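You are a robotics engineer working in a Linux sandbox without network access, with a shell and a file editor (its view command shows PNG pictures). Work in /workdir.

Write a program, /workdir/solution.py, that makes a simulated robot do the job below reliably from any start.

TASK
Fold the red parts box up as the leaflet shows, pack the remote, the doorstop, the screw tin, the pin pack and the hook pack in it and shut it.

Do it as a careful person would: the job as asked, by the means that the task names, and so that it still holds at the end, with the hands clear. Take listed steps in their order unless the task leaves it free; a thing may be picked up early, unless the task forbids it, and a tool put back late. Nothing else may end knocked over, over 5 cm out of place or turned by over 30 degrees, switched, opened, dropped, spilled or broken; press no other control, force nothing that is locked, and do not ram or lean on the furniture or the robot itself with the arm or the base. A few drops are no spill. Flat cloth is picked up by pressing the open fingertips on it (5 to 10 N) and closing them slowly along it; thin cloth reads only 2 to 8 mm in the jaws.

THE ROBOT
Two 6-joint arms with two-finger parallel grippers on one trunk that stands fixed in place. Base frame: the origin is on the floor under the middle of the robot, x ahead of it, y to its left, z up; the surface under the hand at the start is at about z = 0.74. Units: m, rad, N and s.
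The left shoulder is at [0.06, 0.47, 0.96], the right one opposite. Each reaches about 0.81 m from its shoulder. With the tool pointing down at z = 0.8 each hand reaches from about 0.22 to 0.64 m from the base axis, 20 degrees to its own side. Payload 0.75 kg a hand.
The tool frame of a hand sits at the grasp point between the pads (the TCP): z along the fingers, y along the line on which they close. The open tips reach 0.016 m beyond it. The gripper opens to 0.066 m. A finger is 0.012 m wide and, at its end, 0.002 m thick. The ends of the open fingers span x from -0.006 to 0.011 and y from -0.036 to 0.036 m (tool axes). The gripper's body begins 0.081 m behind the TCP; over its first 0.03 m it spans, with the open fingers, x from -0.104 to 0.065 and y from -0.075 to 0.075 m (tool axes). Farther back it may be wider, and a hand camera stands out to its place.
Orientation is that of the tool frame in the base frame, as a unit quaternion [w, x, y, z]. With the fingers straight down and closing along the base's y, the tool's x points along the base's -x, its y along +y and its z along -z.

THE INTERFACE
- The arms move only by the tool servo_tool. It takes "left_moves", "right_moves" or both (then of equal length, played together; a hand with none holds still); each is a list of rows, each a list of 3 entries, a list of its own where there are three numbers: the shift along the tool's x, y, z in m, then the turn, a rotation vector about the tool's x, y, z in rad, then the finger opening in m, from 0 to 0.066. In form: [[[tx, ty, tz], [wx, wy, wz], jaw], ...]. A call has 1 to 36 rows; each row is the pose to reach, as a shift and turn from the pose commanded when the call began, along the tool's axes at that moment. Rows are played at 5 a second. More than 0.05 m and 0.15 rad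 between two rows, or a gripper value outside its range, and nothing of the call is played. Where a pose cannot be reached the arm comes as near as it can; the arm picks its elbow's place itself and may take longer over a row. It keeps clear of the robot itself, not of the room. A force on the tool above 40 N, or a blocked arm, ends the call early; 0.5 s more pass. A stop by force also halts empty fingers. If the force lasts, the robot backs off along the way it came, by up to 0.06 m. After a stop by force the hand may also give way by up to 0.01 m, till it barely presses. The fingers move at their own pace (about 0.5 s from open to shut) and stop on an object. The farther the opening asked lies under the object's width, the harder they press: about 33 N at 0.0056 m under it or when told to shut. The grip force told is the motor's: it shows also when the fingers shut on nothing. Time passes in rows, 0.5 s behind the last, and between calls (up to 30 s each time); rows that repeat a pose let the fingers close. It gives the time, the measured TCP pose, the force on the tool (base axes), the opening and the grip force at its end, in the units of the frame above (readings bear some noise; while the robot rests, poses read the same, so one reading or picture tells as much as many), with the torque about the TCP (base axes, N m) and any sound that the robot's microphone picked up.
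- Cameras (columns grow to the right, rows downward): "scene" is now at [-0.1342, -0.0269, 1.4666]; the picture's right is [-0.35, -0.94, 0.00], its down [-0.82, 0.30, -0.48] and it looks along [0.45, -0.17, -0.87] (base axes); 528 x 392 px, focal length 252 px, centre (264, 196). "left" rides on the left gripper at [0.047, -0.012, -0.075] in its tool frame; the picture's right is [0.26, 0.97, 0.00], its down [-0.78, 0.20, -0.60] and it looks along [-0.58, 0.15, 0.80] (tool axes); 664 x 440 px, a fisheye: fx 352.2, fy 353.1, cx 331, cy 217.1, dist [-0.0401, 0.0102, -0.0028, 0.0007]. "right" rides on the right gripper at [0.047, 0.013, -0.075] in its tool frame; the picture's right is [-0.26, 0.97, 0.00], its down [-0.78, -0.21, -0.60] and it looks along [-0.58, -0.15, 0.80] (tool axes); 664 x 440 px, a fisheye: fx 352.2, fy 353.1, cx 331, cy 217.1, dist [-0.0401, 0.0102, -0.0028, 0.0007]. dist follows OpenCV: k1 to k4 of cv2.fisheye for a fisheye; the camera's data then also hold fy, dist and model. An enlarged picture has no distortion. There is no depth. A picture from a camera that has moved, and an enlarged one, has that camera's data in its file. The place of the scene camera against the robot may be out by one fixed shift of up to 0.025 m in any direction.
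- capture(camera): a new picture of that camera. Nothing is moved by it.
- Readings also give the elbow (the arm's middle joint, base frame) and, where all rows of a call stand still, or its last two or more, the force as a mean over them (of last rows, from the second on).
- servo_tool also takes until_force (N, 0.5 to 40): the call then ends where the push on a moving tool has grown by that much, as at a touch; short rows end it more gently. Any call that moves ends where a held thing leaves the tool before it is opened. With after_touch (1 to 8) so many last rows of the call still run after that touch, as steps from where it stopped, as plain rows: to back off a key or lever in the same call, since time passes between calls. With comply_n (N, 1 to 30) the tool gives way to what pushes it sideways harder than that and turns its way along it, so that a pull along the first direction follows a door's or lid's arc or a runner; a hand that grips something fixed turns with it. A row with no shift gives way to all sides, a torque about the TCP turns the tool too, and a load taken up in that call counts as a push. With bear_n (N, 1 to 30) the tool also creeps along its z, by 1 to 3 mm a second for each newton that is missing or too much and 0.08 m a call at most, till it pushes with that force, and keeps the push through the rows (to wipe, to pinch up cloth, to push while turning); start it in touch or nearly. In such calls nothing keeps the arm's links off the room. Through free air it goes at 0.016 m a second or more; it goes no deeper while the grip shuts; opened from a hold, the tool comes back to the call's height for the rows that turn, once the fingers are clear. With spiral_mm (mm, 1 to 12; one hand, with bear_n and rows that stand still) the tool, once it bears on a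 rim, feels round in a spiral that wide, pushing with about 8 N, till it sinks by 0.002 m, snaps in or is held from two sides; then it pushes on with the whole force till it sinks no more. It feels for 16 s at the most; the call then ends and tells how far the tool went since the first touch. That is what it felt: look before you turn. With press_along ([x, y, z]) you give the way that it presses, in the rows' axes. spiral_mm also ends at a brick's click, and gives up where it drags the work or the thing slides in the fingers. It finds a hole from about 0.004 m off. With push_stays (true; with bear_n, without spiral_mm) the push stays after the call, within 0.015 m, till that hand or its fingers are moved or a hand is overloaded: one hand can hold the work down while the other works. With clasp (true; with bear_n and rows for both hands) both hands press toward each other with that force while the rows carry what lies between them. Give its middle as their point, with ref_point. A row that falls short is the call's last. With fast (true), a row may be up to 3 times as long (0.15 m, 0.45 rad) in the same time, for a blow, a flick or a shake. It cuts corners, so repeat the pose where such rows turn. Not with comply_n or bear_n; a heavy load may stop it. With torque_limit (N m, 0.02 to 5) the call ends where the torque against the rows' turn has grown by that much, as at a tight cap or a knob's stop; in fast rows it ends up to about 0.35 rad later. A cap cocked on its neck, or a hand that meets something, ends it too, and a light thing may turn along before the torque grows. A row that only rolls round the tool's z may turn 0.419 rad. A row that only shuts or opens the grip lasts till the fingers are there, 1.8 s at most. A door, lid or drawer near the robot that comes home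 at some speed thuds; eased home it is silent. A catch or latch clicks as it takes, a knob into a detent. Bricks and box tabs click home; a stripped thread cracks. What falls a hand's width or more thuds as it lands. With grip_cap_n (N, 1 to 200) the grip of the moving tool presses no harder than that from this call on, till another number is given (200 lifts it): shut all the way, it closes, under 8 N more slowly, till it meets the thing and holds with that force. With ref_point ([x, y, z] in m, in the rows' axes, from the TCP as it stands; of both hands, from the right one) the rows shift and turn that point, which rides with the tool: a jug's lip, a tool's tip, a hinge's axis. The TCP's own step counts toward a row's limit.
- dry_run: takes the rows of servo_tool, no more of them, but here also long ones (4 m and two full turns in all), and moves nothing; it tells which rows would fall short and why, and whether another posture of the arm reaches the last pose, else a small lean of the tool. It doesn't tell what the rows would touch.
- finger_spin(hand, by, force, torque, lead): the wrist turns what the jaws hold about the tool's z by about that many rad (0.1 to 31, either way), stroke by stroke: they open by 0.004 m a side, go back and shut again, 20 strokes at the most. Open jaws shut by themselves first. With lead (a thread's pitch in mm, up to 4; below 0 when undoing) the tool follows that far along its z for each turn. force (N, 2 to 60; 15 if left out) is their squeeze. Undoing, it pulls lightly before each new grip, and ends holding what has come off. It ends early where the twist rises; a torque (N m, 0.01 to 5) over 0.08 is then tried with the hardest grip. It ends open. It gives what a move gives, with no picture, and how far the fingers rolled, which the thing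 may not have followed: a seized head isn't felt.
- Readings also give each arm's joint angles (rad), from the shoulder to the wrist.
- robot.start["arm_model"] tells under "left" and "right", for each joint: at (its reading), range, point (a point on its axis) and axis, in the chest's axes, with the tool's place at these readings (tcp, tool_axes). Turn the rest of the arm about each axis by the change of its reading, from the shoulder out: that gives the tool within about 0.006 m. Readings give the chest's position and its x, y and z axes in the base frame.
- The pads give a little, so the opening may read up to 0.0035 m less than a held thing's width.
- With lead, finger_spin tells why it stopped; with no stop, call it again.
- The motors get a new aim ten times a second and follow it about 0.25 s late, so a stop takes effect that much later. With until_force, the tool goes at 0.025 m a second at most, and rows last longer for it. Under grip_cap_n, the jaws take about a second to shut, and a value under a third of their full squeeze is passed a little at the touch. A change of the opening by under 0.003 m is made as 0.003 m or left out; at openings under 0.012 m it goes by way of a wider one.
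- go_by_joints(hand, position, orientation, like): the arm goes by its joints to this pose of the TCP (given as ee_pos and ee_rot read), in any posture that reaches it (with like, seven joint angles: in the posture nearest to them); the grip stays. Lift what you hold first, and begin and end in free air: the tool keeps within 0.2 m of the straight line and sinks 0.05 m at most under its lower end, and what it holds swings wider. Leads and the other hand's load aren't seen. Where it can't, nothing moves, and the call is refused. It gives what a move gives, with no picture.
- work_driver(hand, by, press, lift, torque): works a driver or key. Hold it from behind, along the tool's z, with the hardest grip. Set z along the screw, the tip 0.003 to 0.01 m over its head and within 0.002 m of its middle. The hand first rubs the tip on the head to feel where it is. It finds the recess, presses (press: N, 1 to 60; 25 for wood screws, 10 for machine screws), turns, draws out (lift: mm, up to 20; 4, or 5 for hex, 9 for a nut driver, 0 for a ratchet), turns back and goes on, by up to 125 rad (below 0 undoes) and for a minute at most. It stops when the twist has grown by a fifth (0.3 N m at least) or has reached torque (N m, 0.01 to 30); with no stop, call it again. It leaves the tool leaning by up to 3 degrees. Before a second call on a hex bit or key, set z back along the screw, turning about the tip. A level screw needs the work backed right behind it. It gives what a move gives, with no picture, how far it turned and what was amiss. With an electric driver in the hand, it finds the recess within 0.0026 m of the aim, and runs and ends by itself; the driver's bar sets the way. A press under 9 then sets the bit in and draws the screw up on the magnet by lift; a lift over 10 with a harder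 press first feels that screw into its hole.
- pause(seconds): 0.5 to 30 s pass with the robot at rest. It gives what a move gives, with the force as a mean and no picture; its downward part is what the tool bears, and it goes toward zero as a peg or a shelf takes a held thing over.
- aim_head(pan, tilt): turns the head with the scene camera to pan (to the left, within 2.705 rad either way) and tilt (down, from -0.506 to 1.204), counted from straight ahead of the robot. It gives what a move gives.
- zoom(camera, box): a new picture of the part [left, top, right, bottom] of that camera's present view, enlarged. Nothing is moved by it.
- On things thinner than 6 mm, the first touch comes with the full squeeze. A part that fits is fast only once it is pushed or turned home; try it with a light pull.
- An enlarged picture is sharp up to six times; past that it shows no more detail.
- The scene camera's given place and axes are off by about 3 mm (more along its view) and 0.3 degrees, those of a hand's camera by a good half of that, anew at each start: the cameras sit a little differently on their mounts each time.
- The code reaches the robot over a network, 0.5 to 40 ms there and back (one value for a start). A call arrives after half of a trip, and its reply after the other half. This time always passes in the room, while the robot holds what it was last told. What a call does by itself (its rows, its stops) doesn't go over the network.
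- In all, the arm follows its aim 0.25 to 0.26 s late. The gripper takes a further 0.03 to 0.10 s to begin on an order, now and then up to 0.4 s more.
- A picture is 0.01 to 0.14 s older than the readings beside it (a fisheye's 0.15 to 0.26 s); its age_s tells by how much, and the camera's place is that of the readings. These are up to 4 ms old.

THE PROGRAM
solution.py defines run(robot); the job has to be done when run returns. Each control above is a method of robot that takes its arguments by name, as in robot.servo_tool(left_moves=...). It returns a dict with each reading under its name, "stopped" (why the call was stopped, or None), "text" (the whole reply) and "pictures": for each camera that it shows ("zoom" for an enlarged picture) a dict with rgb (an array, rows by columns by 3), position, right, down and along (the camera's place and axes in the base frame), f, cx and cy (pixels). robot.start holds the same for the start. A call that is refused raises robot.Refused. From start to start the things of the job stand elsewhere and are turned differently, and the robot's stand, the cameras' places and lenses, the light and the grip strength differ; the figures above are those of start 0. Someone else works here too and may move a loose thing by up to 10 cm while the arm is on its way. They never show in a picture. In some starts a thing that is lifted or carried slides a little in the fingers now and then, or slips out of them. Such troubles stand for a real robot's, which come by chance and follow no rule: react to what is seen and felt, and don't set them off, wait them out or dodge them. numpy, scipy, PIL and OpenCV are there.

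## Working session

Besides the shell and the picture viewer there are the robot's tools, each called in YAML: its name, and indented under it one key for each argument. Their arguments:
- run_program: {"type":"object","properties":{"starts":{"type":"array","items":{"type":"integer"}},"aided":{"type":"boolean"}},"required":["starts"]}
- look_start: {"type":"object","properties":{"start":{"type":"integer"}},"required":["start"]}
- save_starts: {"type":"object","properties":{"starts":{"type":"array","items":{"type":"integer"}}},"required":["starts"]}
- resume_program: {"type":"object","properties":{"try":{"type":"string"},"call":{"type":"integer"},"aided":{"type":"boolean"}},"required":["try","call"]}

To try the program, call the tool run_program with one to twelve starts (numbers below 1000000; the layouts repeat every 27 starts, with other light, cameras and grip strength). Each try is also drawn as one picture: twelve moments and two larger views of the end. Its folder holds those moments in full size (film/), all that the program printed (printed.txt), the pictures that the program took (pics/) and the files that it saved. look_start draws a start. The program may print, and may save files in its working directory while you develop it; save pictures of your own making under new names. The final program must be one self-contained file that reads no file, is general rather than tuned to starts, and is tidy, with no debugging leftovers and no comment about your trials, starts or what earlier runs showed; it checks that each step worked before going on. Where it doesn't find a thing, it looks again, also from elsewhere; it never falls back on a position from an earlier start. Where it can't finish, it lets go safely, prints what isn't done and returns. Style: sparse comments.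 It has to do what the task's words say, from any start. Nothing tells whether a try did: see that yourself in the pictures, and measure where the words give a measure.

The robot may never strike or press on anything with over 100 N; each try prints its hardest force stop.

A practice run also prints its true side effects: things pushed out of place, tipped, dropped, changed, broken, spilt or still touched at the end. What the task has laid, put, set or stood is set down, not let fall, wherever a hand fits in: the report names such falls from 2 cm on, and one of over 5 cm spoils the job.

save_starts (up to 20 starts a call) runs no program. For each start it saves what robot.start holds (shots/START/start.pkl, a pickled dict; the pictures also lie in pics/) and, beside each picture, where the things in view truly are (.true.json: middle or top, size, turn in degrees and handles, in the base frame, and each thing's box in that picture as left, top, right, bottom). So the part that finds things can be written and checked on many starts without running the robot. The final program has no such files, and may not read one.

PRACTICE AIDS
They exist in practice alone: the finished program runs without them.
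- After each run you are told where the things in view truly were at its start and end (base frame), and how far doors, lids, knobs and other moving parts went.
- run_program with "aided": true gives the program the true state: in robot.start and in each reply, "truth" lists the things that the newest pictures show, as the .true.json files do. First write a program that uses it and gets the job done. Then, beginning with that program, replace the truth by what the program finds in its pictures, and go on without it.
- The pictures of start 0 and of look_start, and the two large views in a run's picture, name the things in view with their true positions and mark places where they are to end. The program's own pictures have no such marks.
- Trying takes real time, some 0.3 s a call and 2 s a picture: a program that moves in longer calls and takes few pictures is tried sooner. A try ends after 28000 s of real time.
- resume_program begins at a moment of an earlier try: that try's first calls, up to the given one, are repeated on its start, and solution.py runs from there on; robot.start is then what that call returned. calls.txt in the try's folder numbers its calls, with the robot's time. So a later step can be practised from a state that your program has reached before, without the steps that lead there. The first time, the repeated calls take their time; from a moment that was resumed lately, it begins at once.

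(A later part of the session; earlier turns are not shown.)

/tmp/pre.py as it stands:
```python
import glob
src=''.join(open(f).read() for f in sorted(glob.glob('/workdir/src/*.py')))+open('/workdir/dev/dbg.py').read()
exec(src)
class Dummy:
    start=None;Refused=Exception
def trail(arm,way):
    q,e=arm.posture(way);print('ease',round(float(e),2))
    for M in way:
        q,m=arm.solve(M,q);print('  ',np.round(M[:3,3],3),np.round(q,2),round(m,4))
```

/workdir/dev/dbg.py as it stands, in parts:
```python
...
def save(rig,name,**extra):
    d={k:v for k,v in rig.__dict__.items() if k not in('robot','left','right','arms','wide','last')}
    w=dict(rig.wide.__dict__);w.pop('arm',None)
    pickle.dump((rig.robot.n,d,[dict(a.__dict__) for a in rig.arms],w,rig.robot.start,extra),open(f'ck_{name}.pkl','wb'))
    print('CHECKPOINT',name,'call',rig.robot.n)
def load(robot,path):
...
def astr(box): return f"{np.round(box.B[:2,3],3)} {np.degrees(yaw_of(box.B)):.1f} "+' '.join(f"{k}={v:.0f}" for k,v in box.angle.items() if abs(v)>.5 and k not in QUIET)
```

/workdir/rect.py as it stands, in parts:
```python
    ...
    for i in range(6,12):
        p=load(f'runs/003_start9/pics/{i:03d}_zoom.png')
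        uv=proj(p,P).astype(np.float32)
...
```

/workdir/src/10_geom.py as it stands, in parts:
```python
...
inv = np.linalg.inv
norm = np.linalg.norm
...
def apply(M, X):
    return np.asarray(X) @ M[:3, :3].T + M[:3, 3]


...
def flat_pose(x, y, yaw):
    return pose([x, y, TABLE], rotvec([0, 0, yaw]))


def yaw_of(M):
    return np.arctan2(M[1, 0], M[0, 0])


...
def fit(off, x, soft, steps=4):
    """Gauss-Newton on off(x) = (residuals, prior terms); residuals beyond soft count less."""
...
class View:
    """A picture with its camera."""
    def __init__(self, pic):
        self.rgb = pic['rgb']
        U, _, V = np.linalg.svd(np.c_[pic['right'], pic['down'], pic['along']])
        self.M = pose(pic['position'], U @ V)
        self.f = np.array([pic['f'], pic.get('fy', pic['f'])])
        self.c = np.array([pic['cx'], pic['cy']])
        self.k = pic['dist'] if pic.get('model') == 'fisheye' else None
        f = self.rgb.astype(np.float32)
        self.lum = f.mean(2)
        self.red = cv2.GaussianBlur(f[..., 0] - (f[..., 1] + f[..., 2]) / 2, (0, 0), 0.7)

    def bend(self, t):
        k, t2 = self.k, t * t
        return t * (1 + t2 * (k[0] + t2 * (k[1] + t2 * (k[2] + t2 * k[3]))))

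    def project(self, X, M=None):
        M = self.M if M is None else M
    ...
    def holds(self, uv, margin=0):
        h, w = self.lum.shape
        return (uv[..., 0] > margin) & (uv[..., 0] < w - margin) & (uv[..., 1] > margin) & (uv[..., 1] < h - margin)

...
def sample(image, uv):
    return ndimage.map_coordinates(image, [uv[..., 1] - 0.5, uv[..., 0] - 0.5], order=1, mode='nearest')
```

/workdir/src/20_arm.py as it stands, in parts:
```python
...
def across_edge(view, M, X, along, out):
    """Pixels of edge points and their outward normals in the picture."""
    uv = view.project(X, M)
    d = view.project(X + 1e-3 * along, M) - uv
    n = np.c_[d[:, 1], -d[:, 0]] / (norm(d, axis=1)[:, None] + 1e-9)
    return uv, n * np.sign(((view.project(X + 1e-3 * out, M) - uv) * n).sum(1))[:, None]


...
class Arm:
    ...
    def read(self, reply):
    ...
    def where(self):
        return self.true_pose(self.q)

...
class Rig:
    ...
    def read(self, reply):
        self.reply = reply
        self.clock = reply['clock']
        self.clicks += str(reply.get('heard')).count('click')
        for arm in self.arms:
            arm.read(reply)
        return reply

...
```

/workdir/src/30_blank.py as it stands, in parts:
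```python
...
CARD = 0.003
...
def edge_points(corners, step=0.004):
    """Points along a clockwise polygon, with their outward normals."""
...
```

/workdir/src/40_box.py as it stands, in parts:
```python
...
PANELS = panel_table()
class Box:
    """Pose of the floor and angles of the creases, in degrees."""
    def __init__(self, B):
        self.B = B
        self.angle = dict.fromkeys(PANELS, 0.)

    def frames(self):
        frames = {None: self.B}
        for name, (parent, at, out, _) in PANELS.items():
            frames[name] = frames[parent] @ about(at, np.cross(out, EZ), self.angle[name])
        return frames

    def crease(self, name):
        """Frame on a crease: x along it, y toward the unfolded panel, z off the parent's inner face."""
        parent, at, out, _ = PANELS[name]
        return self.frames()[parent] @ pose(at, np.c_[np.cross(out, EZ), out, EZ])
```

View /workdir/runs/056_start4/film.png

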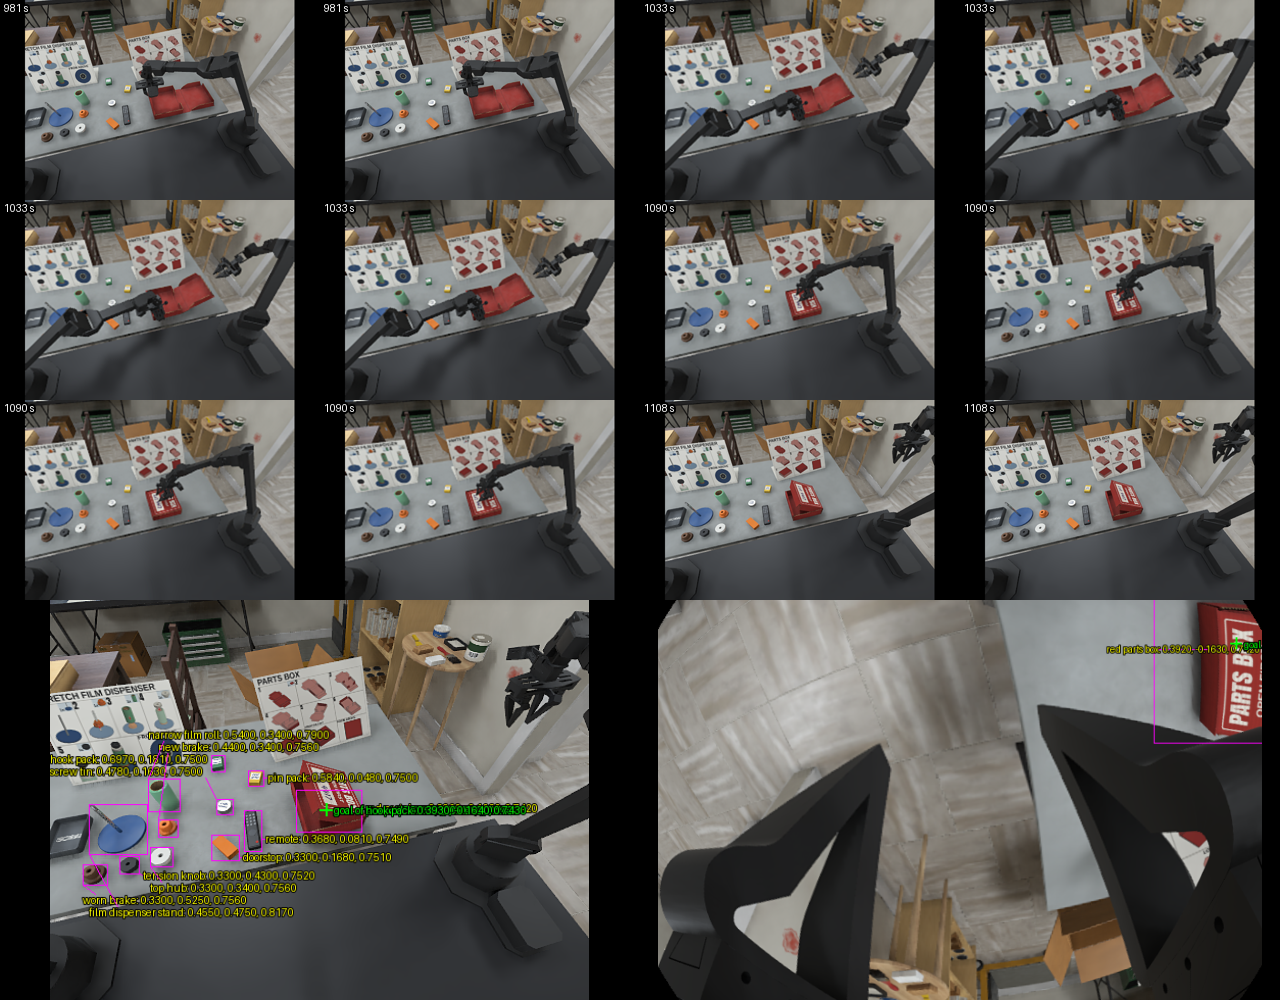

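```bash
cd /workdir && for r in 041 042 044 047 053 054 056; do echo $r $(ls runs/${r}_start4/pics | grep -c zoom.png) $(ls runs/${r}_start4/pics | grep zoom.png | tr '\n' ' ' | sed 's/_zoom.png//g'); done; ls runs/041_start4/pics | head -8; cat runs/041_start4/pics/$(ls runs/041_start4/pics | grep zoom.json | tail -1); cat mont.py; cat runs/041_start4/printed.txt | cut -c1-200 | grep -v anchor | head -70
```

```text
041 16 006 069 097 111 126 134 148 162 175 206 218 226 229 238 248 257
042 11 227 228 239 249 258 271 303 315 326 349 350
044 9 352 353 365 367 368 371 373 381 383
047 5 385 386 390 399 402
053 48 392 393 406 407 425 426 434 435 444 445 453 454 467 468 480 481 492 493 501 502 514 515 526 527 534 535 553 554 566 567 574 575 577 581 594 595 599 601 603 605 607 609 611 616 618 620 622 624
054 26 578 579 588 589 597 598 600 604 620 621 628 630 632 634 636 638 640 644 646 648 650 653 655 657 660 662
056 24 624 625 626 635 637 640 647 649 651 653 655 657 659 663 665 667 669 671 673 677 679 681 684 686
000_left.json
000_left.png
000_right.json
000_right.png
000_scene.json
000_scene.png
005_scene.json
005_scene.png
{"position": [-0.1195, -0.0218, 1.4798], "right": [-0.2426, -0.9701, 0.0001], "down": [-0.7638, 0.191, -0.6166], "along": [0.5982, -0.1496, -0.7873], "f": 718.8, "cx": 105.0, "cy": 180.9, "age_s": 0.102}import sys
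from PIL import Image, ImageDraw
import os
cols=int(sys.argv[1]); files=sys.argv[2:]
ims=[Image.open(f).convert('RGB') for f in files]
w=max(i.width for i in ims);h=max(i.height for i in ims)
rows=(len(ims)+cols-1)//cols
M=Image.new('RGB',(w*cols,h*rows))
for k,(i,f) in enumerate(zip(ims,files)):
    ImageDraw.Draw(i).text((3,3),os.path.basename(f),fill=(255,255,0))
    M.paste(i,((k%cols)*w,(k//cols)*h))
if M.width>1800:
    M=M.resize((1800,int(M.height*1800/M.width)),Image.LANCZOS)
M.save('/tmp/m.png')
right True
right True
right True
right True
right True
right True
right True
right True
right True
B [ 0.4007 -0.176 ] -5.995210982329792 9 [0.2 0.3 0.4 0.2 0.5 0.3] [  0.  -4.   0.  -9.  28. -39.   0.   0.  -1.   1.  -2. -10.   0.  -0.  -1.  -0.   9.   0.  -6.  -9.  13. -13.]
left True
left True
left True
left True
left True
left True
left True
left True
B [ 0.3993 -0.1755] -5.851859147868643 17 [0.2 0.4 0.7 0.3 0.4 0.3] [-0. -2.  0.  8. 28. 15. -0.  0.  0. -2.  0. -4.  1.  0.  1.  1. -1.  0.  8. -4.  2. 11.]
scene shift [-0.0062  0.0084 -0.0077] [-0.0129  0.3088 -0.3324]
CHECKPOINT cal call 59
STOP 76 servo_tool stopped in row 16 (right hand): the held thing left the tool; the commanded pose is now the measured one
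[0.421, -0.176, 0.742] -6/0 near=59
STOP 86 servo_tool stopped in row 18 (right hand): the held thing left the tool; the commanded pose is now the measured one
[0.456, -0.182, 0.742] -9/0 near=73
STOP 98 servo_tool stopped in row 15 (right hand): the held thing left the tool; the commanded pose is now the measured one
[0.467, -0.185, 0.742] -9/0 near=83 nbe=-3 nfe=-3
[0.398, -0.252, 0.742] 1/0 near=83
[0.393, -0.253, 0.742] 1/0 near=83
[0.387, -0.253, 0.742] 1/0 far=2 near=83
[0.376, -0.258, 0.742] 1/0 far=55 near=83
[0.371, -0.259, 0.742] 1/0 far=80 near=83 nfe=-3
CHECKPOINT walls call 190
hold     t=316 l tip [-71.3 189.4   4.1] off [-4.   3.1  1.1] rot [ 0.6  0.4 -0. ] F [-2.8  5.6 24.2] w 0.0036 1.4
   TRUTH box [0.395, -0.254, 0.742] yaw 180.0 tilt 0; right front ear=-3; right side=82; right back ear=-3; left side=80
   grip 0.002 [2.5 0.4 5.3] [0.395, -0.254, 0.742] 0/0 near=90 nbe=-3 nfe=-3 D405 [-0.0454 -0.999  -0.    ]
[0.397, -0.254, 0.742] 0/0 near=84 nbe=90 nfe=-3
hold     t=340 l tip [-71.2 189.8   3.9] off [-3.7  2.6  0.9] rot [0.7 0.4 0. ] F [-3.8  7.5 23.1] w 0.0031 0.4
   grip 0.002 [-6.4 -2.2  2.3] [0.397, -0.254, 0.742] 0/0 far=90 nfe=-3 D405 [-0.0035  1.      0.    ]
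[0.398, -0.254, 0.742] 0/0 far=80 fbe=89 nbe=90 nfe=-3
hold     t=362 l tip [-71.3 189.7   3.9] off [-3.3  2.2  0.9] rot [ 0.7  0.3 -0. ] F [-3.2  4.7 21. ] w 0.0028 0.1
   grip 0.0022 [-2.5 -1.2  3.9] [0.398, -0.254, 0.742] 0/0 far=90 fbe=89 near=84 nfe=-3 D405 [-0.0035 -1.      0.    ]
[0.4, -0.254, 0.742] 1/0 far=80 fbe=89 ffe=86 front=-1 inner=1 near=84 nbe=90 nfe=-3
hold     t=384 l tip [-72.1 189.6   3.8] off [-2.9  1.8  0.8] rot [0.6 0.3 0.1] F [-1.4  3.6 21.4] w 0.0028 0.1
Traceback (most recent call last):
  File "solution.py", line 1034, in run
    lift_off(rig,L);hold_down(rig,L,apply(box.B,[.07,.185,CARD]));show(rig,L,'hold',box.B)
                    ~~~~~~~~~^^^^^^^^^^^^^^^^^^^^^^^^^^^^^^^^^^^^
  File "solution.py", line 863, in hold_down
    rig.travel(arm, way[0], q)
    ~~~~~~~~~~^^^^^^^^^^^^^^^^
  File "solution.py", line 356, in travel
    self.read(self.robot.go_by_joints(hand=arm.name, position=aim[:3, 3].tolist(), orientation=[w, x, y, z],
              ~~~~~~~~~~~~~~~~~~~~~~~^^^^^^^^^^^^^^^^^^^^^^^^^^^^^^^^^^^^^^^^^^^^^^^^^^^^^^^^^^^^^^^^^^^^^^^
  File "solution.py", line 951, in g
    s.n+=1;r=f(**kw)
             ~^^^^^^
Refused: it found no way there; nothing moved
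```

```bash
cd /workdir && python3 mont.py 3 runs/041_start4/pics/{069,134,175,229}_zoom.png runs/042_start4/pics/{258,303,349}_zoom.png runs/053_start4/pics/{393,435,535}_zoom.png runs/056_start4/pics/{626,684}_zoom.png
```

```text
(no output)
```

View /tmp/m.png

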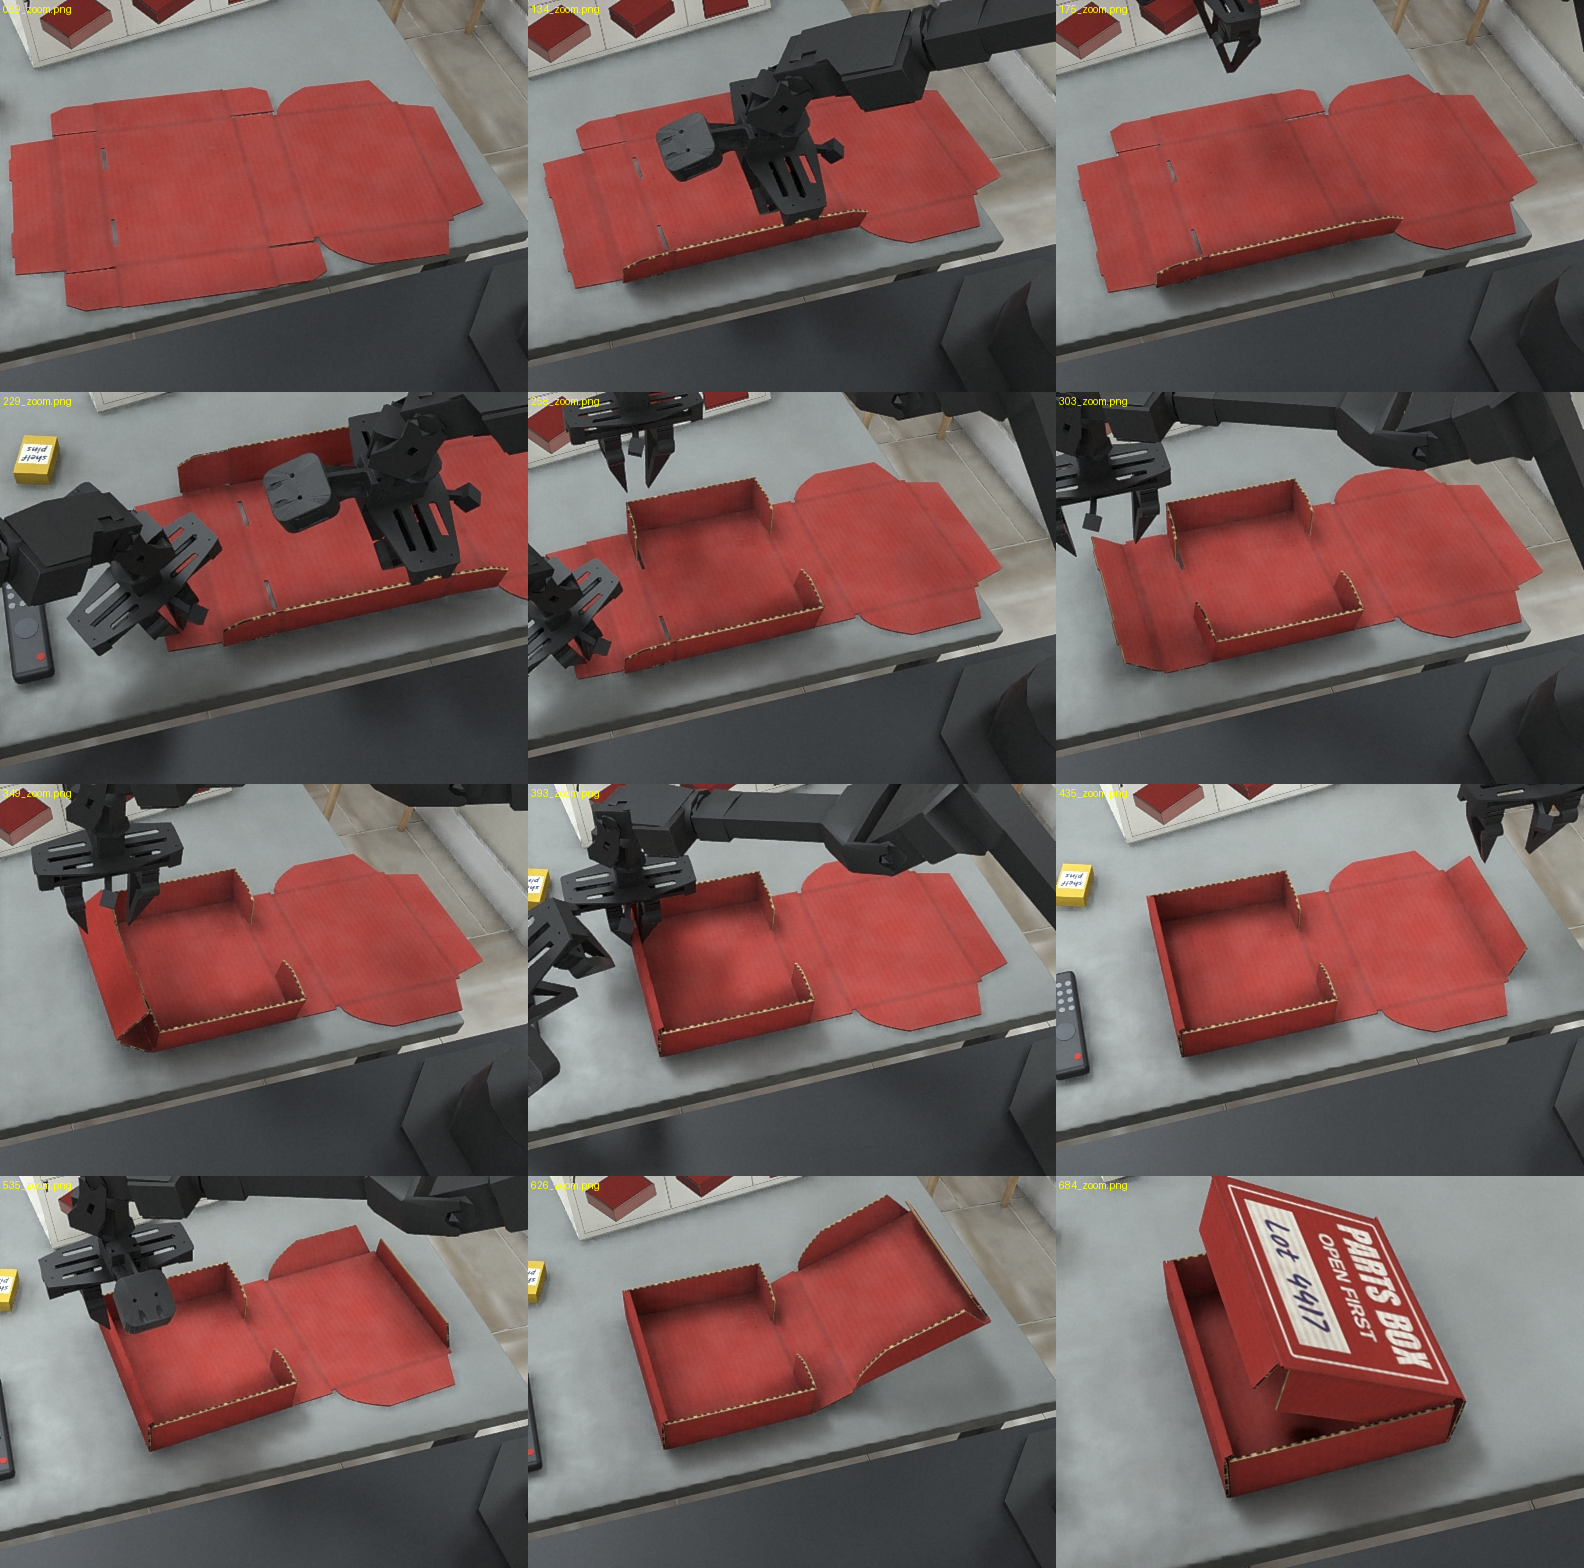

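```bash
cd /workdir && python3 - <<'E'
from PIL import Image
M=Image.new('RGB',(5*360,4*270))
for k in range(20):
    im=Image.open(f'shots/{k}/pics/000_scene.png').convert('RGB').crop((0,40,400,340)).resize((360,270),Image.LANCZOS)
    M.paste(im,((k%5)*360,(k//5)*270))
M.save('/tmp/m.png')
import pickle
T=pickle.load(open('dev/all_truth.pkl','rb'))
print(type(T[4]))
for k,t in T[4].items():
    if 'red parts box ' not in k: print(k,t)
E
```

```text
<class 'dict'>
red parts box {'name': 'red parts box', 'centre': [0.404, -0.175, 0.741], 'size': [0.203, 0.183, 0.003], 'yaw': 174.0, 'tilt': 0, 'foot_top_z': [0.74, 0.743], 'box': [257, 132, 318, 184]}
remote {'name': 'remote', 'centre': [0.368, 0.081, 0.749], 'size': [0.04, 0.14, 0.019], 'yaw': 91.0, 'tilt': 0, 'foot_top_z': [0.74, 0.759], 'box': [203, 156, 220, 195]}
doorstop {'name': 'doorstop', 'centre': [0.33, 0.168, 0.751], 'size': [0.09, 0.036, 0.022], 'yaw': -145.0, 'tilt': 0, 'foot_top_z': [0.74, 0.762], 'box': [172, 178, 198, 202]}
screw tin {'name': 'screw tin', 'centre': [0.478, 0.163, 0.75], 'size': [0.05, 0.05, 0.021], 'yaw': -118.0, 'tilt': 0, 'foot_top_z': [0.74, 0.761], 'box': [176, 144, 192, 159]}
pin pack {'name': 'pin pack', 'centre': [0.584, 0.048, 0.75], 'size': [0.04, 0.06, 0.02], 'yaw': 72.0, 'tilt': 0, 'foot_top_z': [0.74, 0.76], 'box': [208, 116, 223, 133]}
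hook pack {'name': 'hook pack', 'centre': [0.697, 0.181, 0.75], 'size': [0.042, 0.066, 0.021], 'yaw': 92.0, 'tilt': 0, 'foot_top_z': [0.74, 0.761], 'box': [172, 102, 184, 116]}
```

View /tmp/m.png

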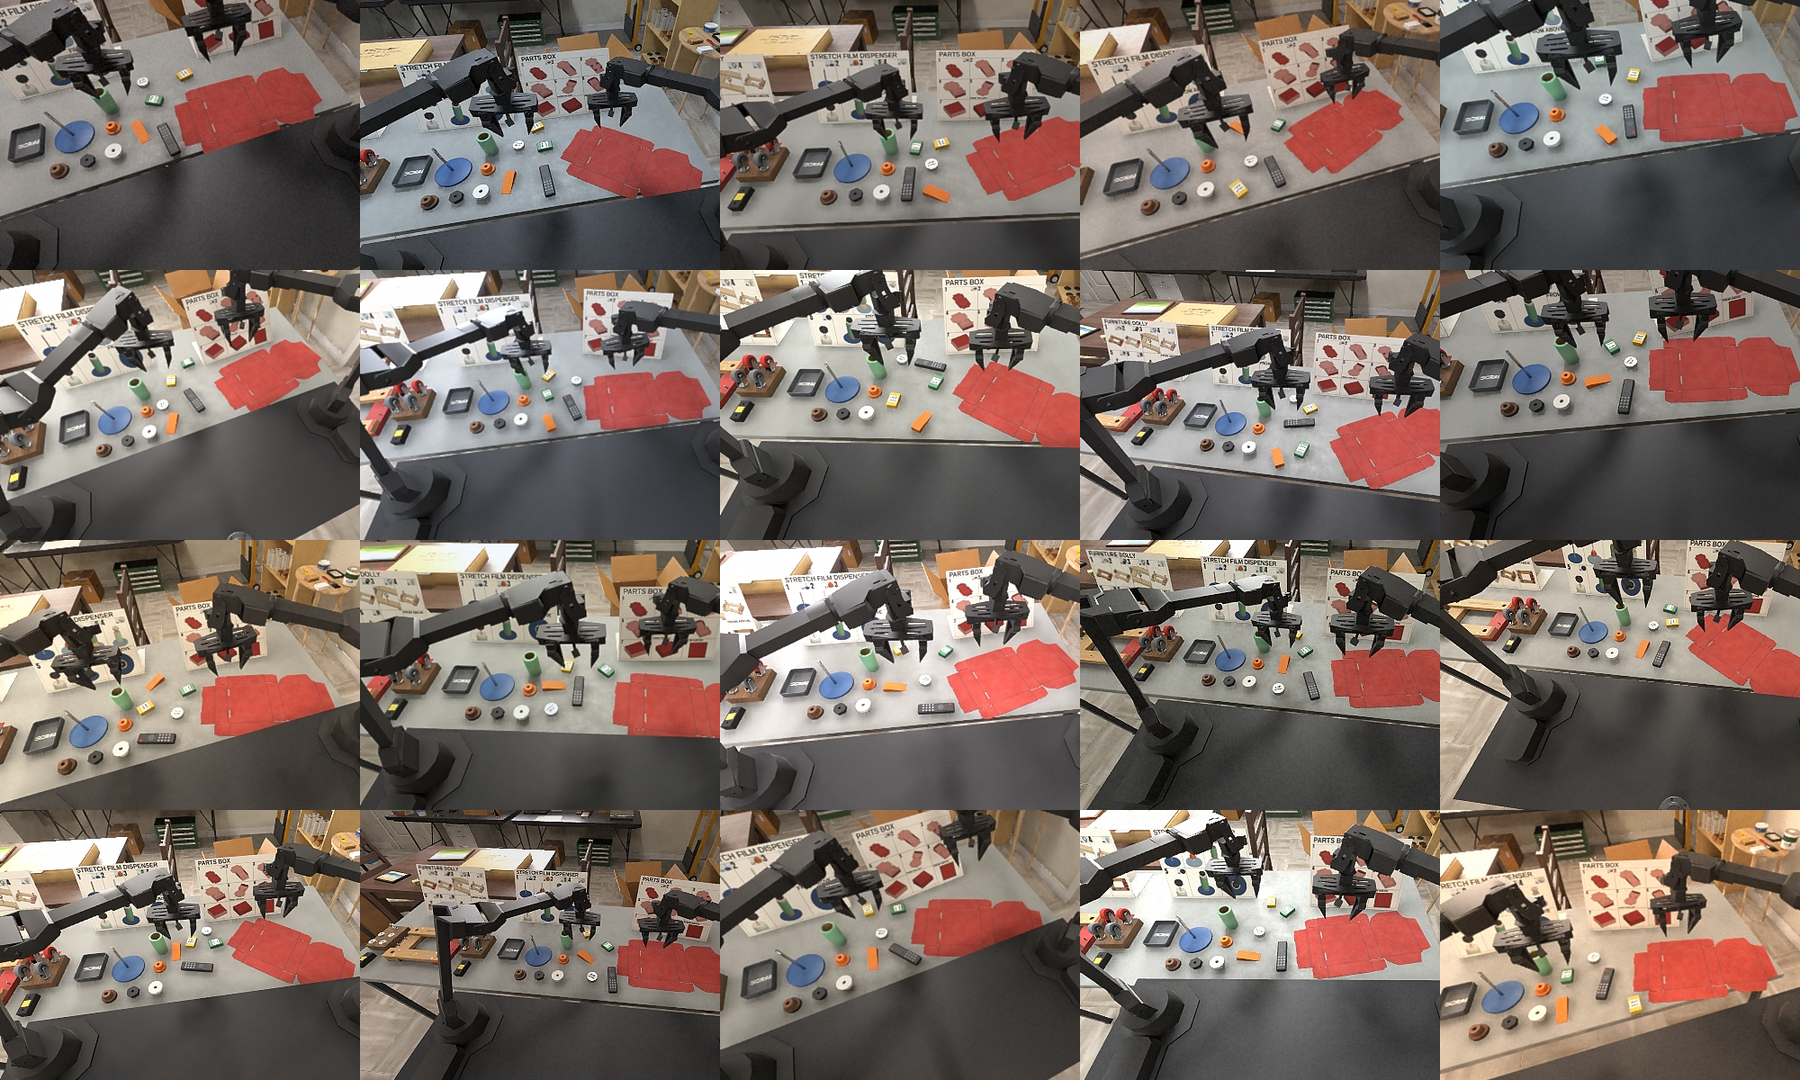

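```bash
cd /workdir && cat > src/42_track.py <<'E'


NAMES = list(PANELS)
CHART_CORNER = np.array([-0.2, -0.4])


def chart_panels():
    """Which panel lies at each square millimetre of the flat blank."""
    chart = np.full((400, 650), 255, np.uint8)
    for k, name in enumerate(NAMES):
        corners = (PANELS[name][3] - CHART_CORNER)[:, ::-1] * 8000 - 4
        cv2.fillPoly(chart, [np.round(corners).astype(np.int32)], k, shift=3)
    return chart


CHART = chart_panels()


def panel_at(xy):
    i = np.clip(np.nan_to_num((xy - CHART_CORNER) * 1000), 0, np.array(CHART.shape) - 1).astype(int)
    return CHART[i[..., 0], i[..., 1]]


def panel_edges():
    """Points round every panel but the floor: place, way out, panel, and whether the edge is cut or a crease."""
    parts = []
    for k, name in list(enumerate(NAMES))[1:]:
        X, out = edge_points(PANELS[name][3])
        kin = [j for j, other in enumerate(NAMES) if other == PANELS[name][0] or PANELS[other][0] == name]
        parts.append((X, out, np.full(len(X), k), ~np.isin(panel_at((X + 0.002 * out)[:, :2]), kin)))
    return map(np.concatenate, zip(*parts))


RIM_AT, RIM_OUT, RIM_PANEL, RIM_CUT = panel_edges()


def family(name):
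    return [name] + [kin for child in NAMES if PANELS[child][0] == name for kin in family(child)]


def placed_edges(box, eye, i):
    """The edge points i on the faces that the eye sees: place, way along, way out."""
    frames = box.frames()
    F = np.array([frames[name] for name in NAMES])[RIM_PANEL[i]]
    X = (F[:, :3, :3] @ RIM_AT[i, :, None])[..., 0] + F[:, :3, 3]
    out, normal = (F[:, :3, :3] @ RIM_OUT[i, :, None])[..., 0], F[:, :3, 2]
    behind = ((eye - X) * normal).sum(1, keepdims=True) < 0
    return X - CARD * normal * behind, np.cross(out, normal), out


def card_along(box, eye, X):
    """For each panel, how far past the points X the rays from the eye meet it."""
    frames, reach = box.frames(), norm(X - eye, axis=1)
    past = np.full((len(NAMES), len(X)), np.inf)
    for k, name in enumerate(NAMES):
        back = inv(frames[name])
        e, d = apply(back, eye), (X - eye) @ back[:3, :3].T
        t = (CARD / 2 - e[2]) / (d[:, 2] + 1e-12)
        past[k] = np.where(panel_at(e[:2] + t[:, None] * d[:, :2]) == k, (t - 1) * reach, np.inf)
    return past


def red_edges(box, eye, names):
    """The edge points of these panels at which the eye sees the red end."""
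    i = np.flatnonzero(np.isin(RIM_PANEL, [NAMES.index(name) for name in names]))
    X, along, out = placed_edges(box, eye, i)
    ray = (X - eye) / norm(X - eye, axis=1, keepdims=True)
    aside = np.cross(along, ray)
    aside *= np.sign((aside * out).sum(1, keepdims=True)) / (norm(aside, axis=1, keepdims=True) + 1e-9)
    inner, outer = np.split(card_along(box, eye, np.r_[X - 0.004 * out, X + 0.004 * aside]), 2, axis=1)
    inner[RIM_PANEL[i], np.arange(len(i))] = np.inf
    shows_cut = RIM_CUT[i] & ((out * ray).sum(1) < -0.35) & (outer.min(0) > 0.008)
    return i[(inner.min(0) > 0) & (np.isinf(outer.min(0)) | shows_cut)]


def tint_drop(view, uv, n, reach):
    """How much the red falls off across edges, at steps of half a pixel along their normals."""
    s = np.arange(-reach - 1.5, reach + 1.6, 0.5)
    tint = sample(view.tint, uv[:, None] + s[None, :, None] * n[:, None])
    return s[3:-3], (tint[:, :-6] - tint[:, 6:]) * (tint[:, :-6] > 0.25)


def in_sight(view, uv):
    return view.holds(uv, 4) & (sample(view.arm_mask, uv) < 0.5)


def edge_support(view, box, names):
    """For each red edge point that should be in sight, how clearly it shows."""
    eye = view.M[:3, 3]
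    uv, n = across_edge(view, view.M, *placed_edges(box, eye, red_edges(box, eye, names)))
    return np.clip(tint_drop(view, uv, n, 1)[1].max(1) / 0.2, 0, 1)[in_sight(view, uv)]


def moved(B, x):
    return flat_pose(*(B[:2, 3] + x[:2]), yaw_of(B) + x[2])


def search_box(view, box, names):
    """Move the box to where these panels' edges match the picture best."""
    eye = view.M[:3, 3]
    i = red_edges(box, eye, names)
    X, along, out = placed_edges(box, eye, i[::len(i) // 200 + 1])
    n, local, start = across_edge(view, view.M, X, along, out)[1], apply(inv(box.B), X), box.B[:2, 3]
    for span, step, twists in ((0.12, 0.01, np.arange(-30, 31, 3)), (0.015, 0.003, np.arange(-4, 4.1, 1))):
        blur = 0.6 * step * view.f[0] / norm(box.B[:3, 3] - eye)
        slopes = np.dstack(np.gradient(cv2.GaussianBlur(np.clip(view.tint, 0.2, 0.4), (0, 0), blur))[::-1])
        slopes = np.pad(slopes, ((1, 1), (1, 1), (0, 0)))
        shifts = np.mgrid[-span:span + 1e-6:step, -span:span + 1e-6:step, :1].reshape(3, -1).T
        scores = []
        for twist in np.radians(twists):
            uv = view.project(apply(moved(box.B, [0, 0, twist]), local) + shifts[:, None])
            u, v = np.moveaxis(np.clip(uv + 1, 0, np.array(slopes.shape[1::-1]) - 1).astype(int), -1, 0)
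            scores.append(-(slopes[v, u] * n).sum((1, 2)) * (1 - norm(box.B[:2, 3] + shifts[:, :2] - start, axis=1)))
        a, b = np.unravel_index(np.argmax(scores), np.shape(scores))
        box.B = moved(box.B, [*shifts[b, :2], np.radians(twists[a])])


def refine_box(view, box, names, free, reaches):
    """Fit the box's pose and the free creases' angles to the edges of these panels."""
    eye = view.M[:3, 3]
    for reach in reaches:
        i = red_edges(box, eye, names)
        uv, n = across_edge(view, view.M, *placed_edges(box, eye, i))
        s, drop = tint_drop(view, uv, n, reach)
        near = np.clip(drop, 0, None) ** 4 * (abs(s - s[(drop - 0.01 * abs(s)).argmax(1), None]) < 1.6)
        good = (drop.max(1) > 0.1) & in_sight(view, uv)
        found = (uv + n * (near @ s / (near.sum(1) + 1e-12))[:, None])[good]

        def changed(x):
            return box.but(moved(box.B, x), {name: box.angle[name] + 100 * d for name, d in zip(free, x[3:])})

        def off(x):
            return ((view.project(placed_edges(changed(x), eye, i[good])[0]) - found) * n[good]).sum(1), 15 * x
        best = changed(fit(off, np.zeros(3 + len(free)), 0.2 * reach + 0.3, 2)[0])
        box.B, box.angle = best.B, best.angle


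def read_box(view, box, unknown):
    """Update the box from a picture; unknown gives the range of the creases that have been worked on.
    Returns the share of its edges that show where they should."""
    unsure = {kin for name in unknown for kin in family(name)}
    known = [name for name in NAMES if name not in unsure]
    free = [name for name in NAMES if abs(box.angle[name]) > 15 and name not in box.fixed]
    search_box(view, box, known)
    refine_box(view, box, known, [name for name in free if name in known], (5, 3))
    for name, (least, most) in unknown.items():
        angles = np.arange(least, most + 1, 2)
        scores = [(edge_support(view, box.but(box.B, {name: a}), family(name)) - 0.35).sum() for a in angles]
        box.angle[name] = float(angles[np.argmax(scores)])
    refine_box(view, box, NAMES, list({*free, *unknown}), (3, 2))
    support = edge_support(view, box, NAMES)
    return support.sum() / max(len(support), 150)
E
python3 - <<'E'
import re
s=open('/workdir/src/40_box.py').read()
s=s.replace("""        self.angle = dict.fromkeys(PANELS, 0.)

""","""        self.angle = dict.fromkeys(PANELS, 0.)
        self.fixed = set()

    def but(self, B, angles):
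        other = Box(B)
        other.angle, other.fixed = {**self.angle, **angles}, self.fixed
        return other

""")
open('/workdir/src/40_box.py','w').write(s)
s=open('/workdir/src/10_geom.py').read()
s=s.replace("""(0, 0), 0.7)

    def bend""","""(0, 0), 0.7)
        f = cv2.GaussianBlur(f, (0, 0), 0.6)
        self.tint = (f[..., 0] - f[..., 1]) / (f[..., 0] + f[..., 1] + 15)
        dark = (self.tint < 0.2) & (f[..., 0] < 0.55 * np.percentile(f[..., 0], 75))
        self.arm_mask = ndimage.maximum_filter(ndimage.minimum_filter(dark, 5), 11).astype(np.float32)

    def bend""")
open('/workdir/src/10_geom.py','w').write(s)
E
cat > /tmp/trk.py <<'E'
exec(open('/tmp/pre.py').read())
import time
from PIL import Image
def pic(path):
    d=json.load(open(path.replace('.png','.json')));d={k:np.array(v) if isinstance(v,list) else v for k,v in d.items()}
    d['rgb']=np.array(Image.open(path).convert('RGB'));return d
def overlay(view,box,scale=1):
    im=cv2.resize(view.rgb,None,fx=scale,fy=scale,interpolation=cv2.INTER_CUBIC).copy();eye=view.M[:3,3]
    uv=view.project(placed_edges(box,eye,red_edges(box,eye,NAMES))[0]);ok=in_sight(view,uv)
    for p,o in zip(uv,ok): cv2.circle(im,(int((p[0]*scale-.5)*8),int((p[1]*scale-.5)*8)),5,(0,255,255) if o else (255,255,0),-1,cv2.LINE_AA,3)
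    return im
E
cat > /tmp/t1.py <<'E'
exec(open('/tmp/trk.py').read())
rig,x=load(Dummy,'/workdir/runs/041_start4/ck_walls.pkl')
W=dict(near=83,far=80);E={f'{a} {b} ear':88 for a in('near','far') for b in('front','back')}
L={**W,**E,'near':89,'far':89,'front':90,'top':80,'inner':100}
cases=[('041',97,(.40,-.176,-6),{},{'near':(0,100)}),('041',134,(.45,-.18,-9),{},{'near':(0,100)}),('041',162,(.39,-.25,0),{'near':83},{'far':(0,100)}),('041',175,(.39,-.25,0),{'near':83},{'far':(0,100)}),
('041',206,(.39,-.25,0),{'near':83},{'far':(0,100)}),('041',218,(.39,-.25,0),{'near':83},{'far':(0,100)}),('041',238,(.39,-.25,0),W,{'near back ear':(-5,110)}),
('042',258,(.39,-.25,0),{**W,**E,'near front ear':0},{'far front ear':(-5,110)}),('042',303,(.39,-.25,0),{**W,**E},{'inner':(0,110)}),('042',326,(.39,-.25,0),{**W,**E},{'inner':(0,110)}),('042',349,(.39,-.25,0),{**W,**E,'inner':90},{'front':(0,95)}),
('053',393,(.39,-.2,0),L,{}),('053',435,(.39,-.2,0),L,{'flap':(0,110)}),('053',535,(.39,-.2,0),{**L,'flap':103},{'far wing':(0,110)}),
('056',626,(.39,-.2,0),{**L,'flap':103,'far wing':83,'near wing':92},{'back':(0,92)}),('056',684,(.39,-.2,0),{**L,'flap':103,'far wing':83,'near wing':92,'back':88},{'lid':(0,95)})]
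ims=[]
for r,n,B,a,u in cases:
    v=View(pic(f'/workdir/runs/{r}_start4/pics/{n:03d}_zoom.png'));v.M=rig.scene_shift@v.M
    box=Box(flat_pose(B[0],B[1],np.radians(B[2])));box.angle.update(a)
    if a.get('top'): box.fixed={'top','inner','near front ear','far front ear'}
    t=time.time();q=read_box(v,box,u);print(r,n,f'{time.time()-t:.2f}s q={q:.2f}',astr(box))
    ims.append(overlay(v,box))
cv2.imwrite('/tmp/m.png',cv2.resize(np.vstack([np.hstack(ims[k:k+4]) for k in range(0,16,4)]),None,fx=.92,fy=.92,interpolation=cv2.INTER_AREA)[...,::-1])
E
python3 /tmp/t1.py; grep -v anchor runs/042_start4/printed.txt | grep '^\[' | cut -c1-150
```

```text
041 97 0.49s q=0.69 [ 0.415 -0.177] -6.3 near=66
041 134 0.47s q=0.88 [ 0.396 -0.253] 1.0 near=82
041 162 0.42s q=0.88 [ 0.387 -0.253] 0.6 near=82
041 175 0.41s q=0.89 [ 0.382 -0.254] 0.4 near=82 far=2
041 206 0.46s q=0.88 [ 0.37  -0.259] 0.9 near=82 far=54
041 218 0.45s q=0.88 [ 0.365 -0.26 ] 0.9 near=82 far=79
041 238 0.47s q=0.90 [ 0.391 -0.255] 0.0 near=83 near back ear=90 far=79
042 258 0.47s q=0.85 [ 0.394 -0.254] 0.8 near=83 near back ear=90 far=79 far front ear=86 far back ear=90
042 303 0.46s q=0.86 [ 0.389 -0.268] 0.2 inner=39 near=84 near front ear=85 near back ear=90 far=79 far front ear=86 far back ear=89
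042 326 0.46s q=0.85 [ 0.391 -0.27 ] 0.0 inner=91 near=83 near front ear=84 near back ear=91 far=79 far front ear=85 far back ear=90
042 349 0.47s q=0.85 [ 0.39  -0.279] 0.4 front=43 inner=90 near=82 near front ear=84 near back ear=90 far=79 far front ear=87 far back ear=89
053 393 0.30s q=0.84 [ 0.391 -0.16 ] 0.1 front=95 top=80 inner=100 near=87 near front ear=88 near back ear=90 far=88 far front ear=88 far back ear=89
053 435 0.48s q=0.84 [ 0.392 -0.135] -0.1 front=88 top=80 inner=100 flap=60 near=88 near front ear=88 near back ear=89 far=88 far front ear=88 far back ear=89
053 535 0.47s q=0.80 [ 0.401 -0.175] 5.6 front=103 top=80 inner=100 flap=103 near=88 near front ear=88 near back ear=91 far=89 far wing=54 far front ear=88 far back ear=90
056 626 0.47s q=0.67 [ 0.389 -0.167] 1.3 front=84 top=80 inner=100 back=26 flap=103 near=91 near wing=91 near front ear=88 near back ear=89 far=88 far wing=80 far front ear=88 far back ear=89
056 684 0.47s q=0.68 [ 0.387 -0.164] 1.9 front=89 top=80 inner=100 back=87 lid=25 flap=97 near=90 near wing=87 near front ear=88 near back ear=88 far=89 far wing=83 far front ear=88 far back ear=83
[0.396, -0.254, 0.742] 0/0 near=84 nbe=90 nfe=-3
[0.397, -0.254, 0.742] 0/0 far=80 fbe=90 nbe=90 nfe=-3
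[0.4, -0.253, 0.742] 1/0 far=80 fbe=90 ffe=86 front=-1 inner=1 near=84 nbe=90 nfe=-3
[0.398, -0.255, 0.742] 0/0 far=80 fbe=90 ffe=86 front=-1 near=84 nbe=90 nfe=85
[0.395, -0.267, 0.742] 0/0 far=80 ffe=86 inner=39 near=84 nfe=85
[0.395, -0.268, 0.742] 0/0 far=80 ffe=86 inner=69 near=84 nfe=85 top=1
[0.396, -0.269, 0.742] 0/0 far=80 ffe=86 inner=90 near=84 nfe=85 top=2
[0.396, -0.278, 0.742] 1/0 far=80 ffe=86 front=43 inner=91 near=83 nfe=85 top=1
```

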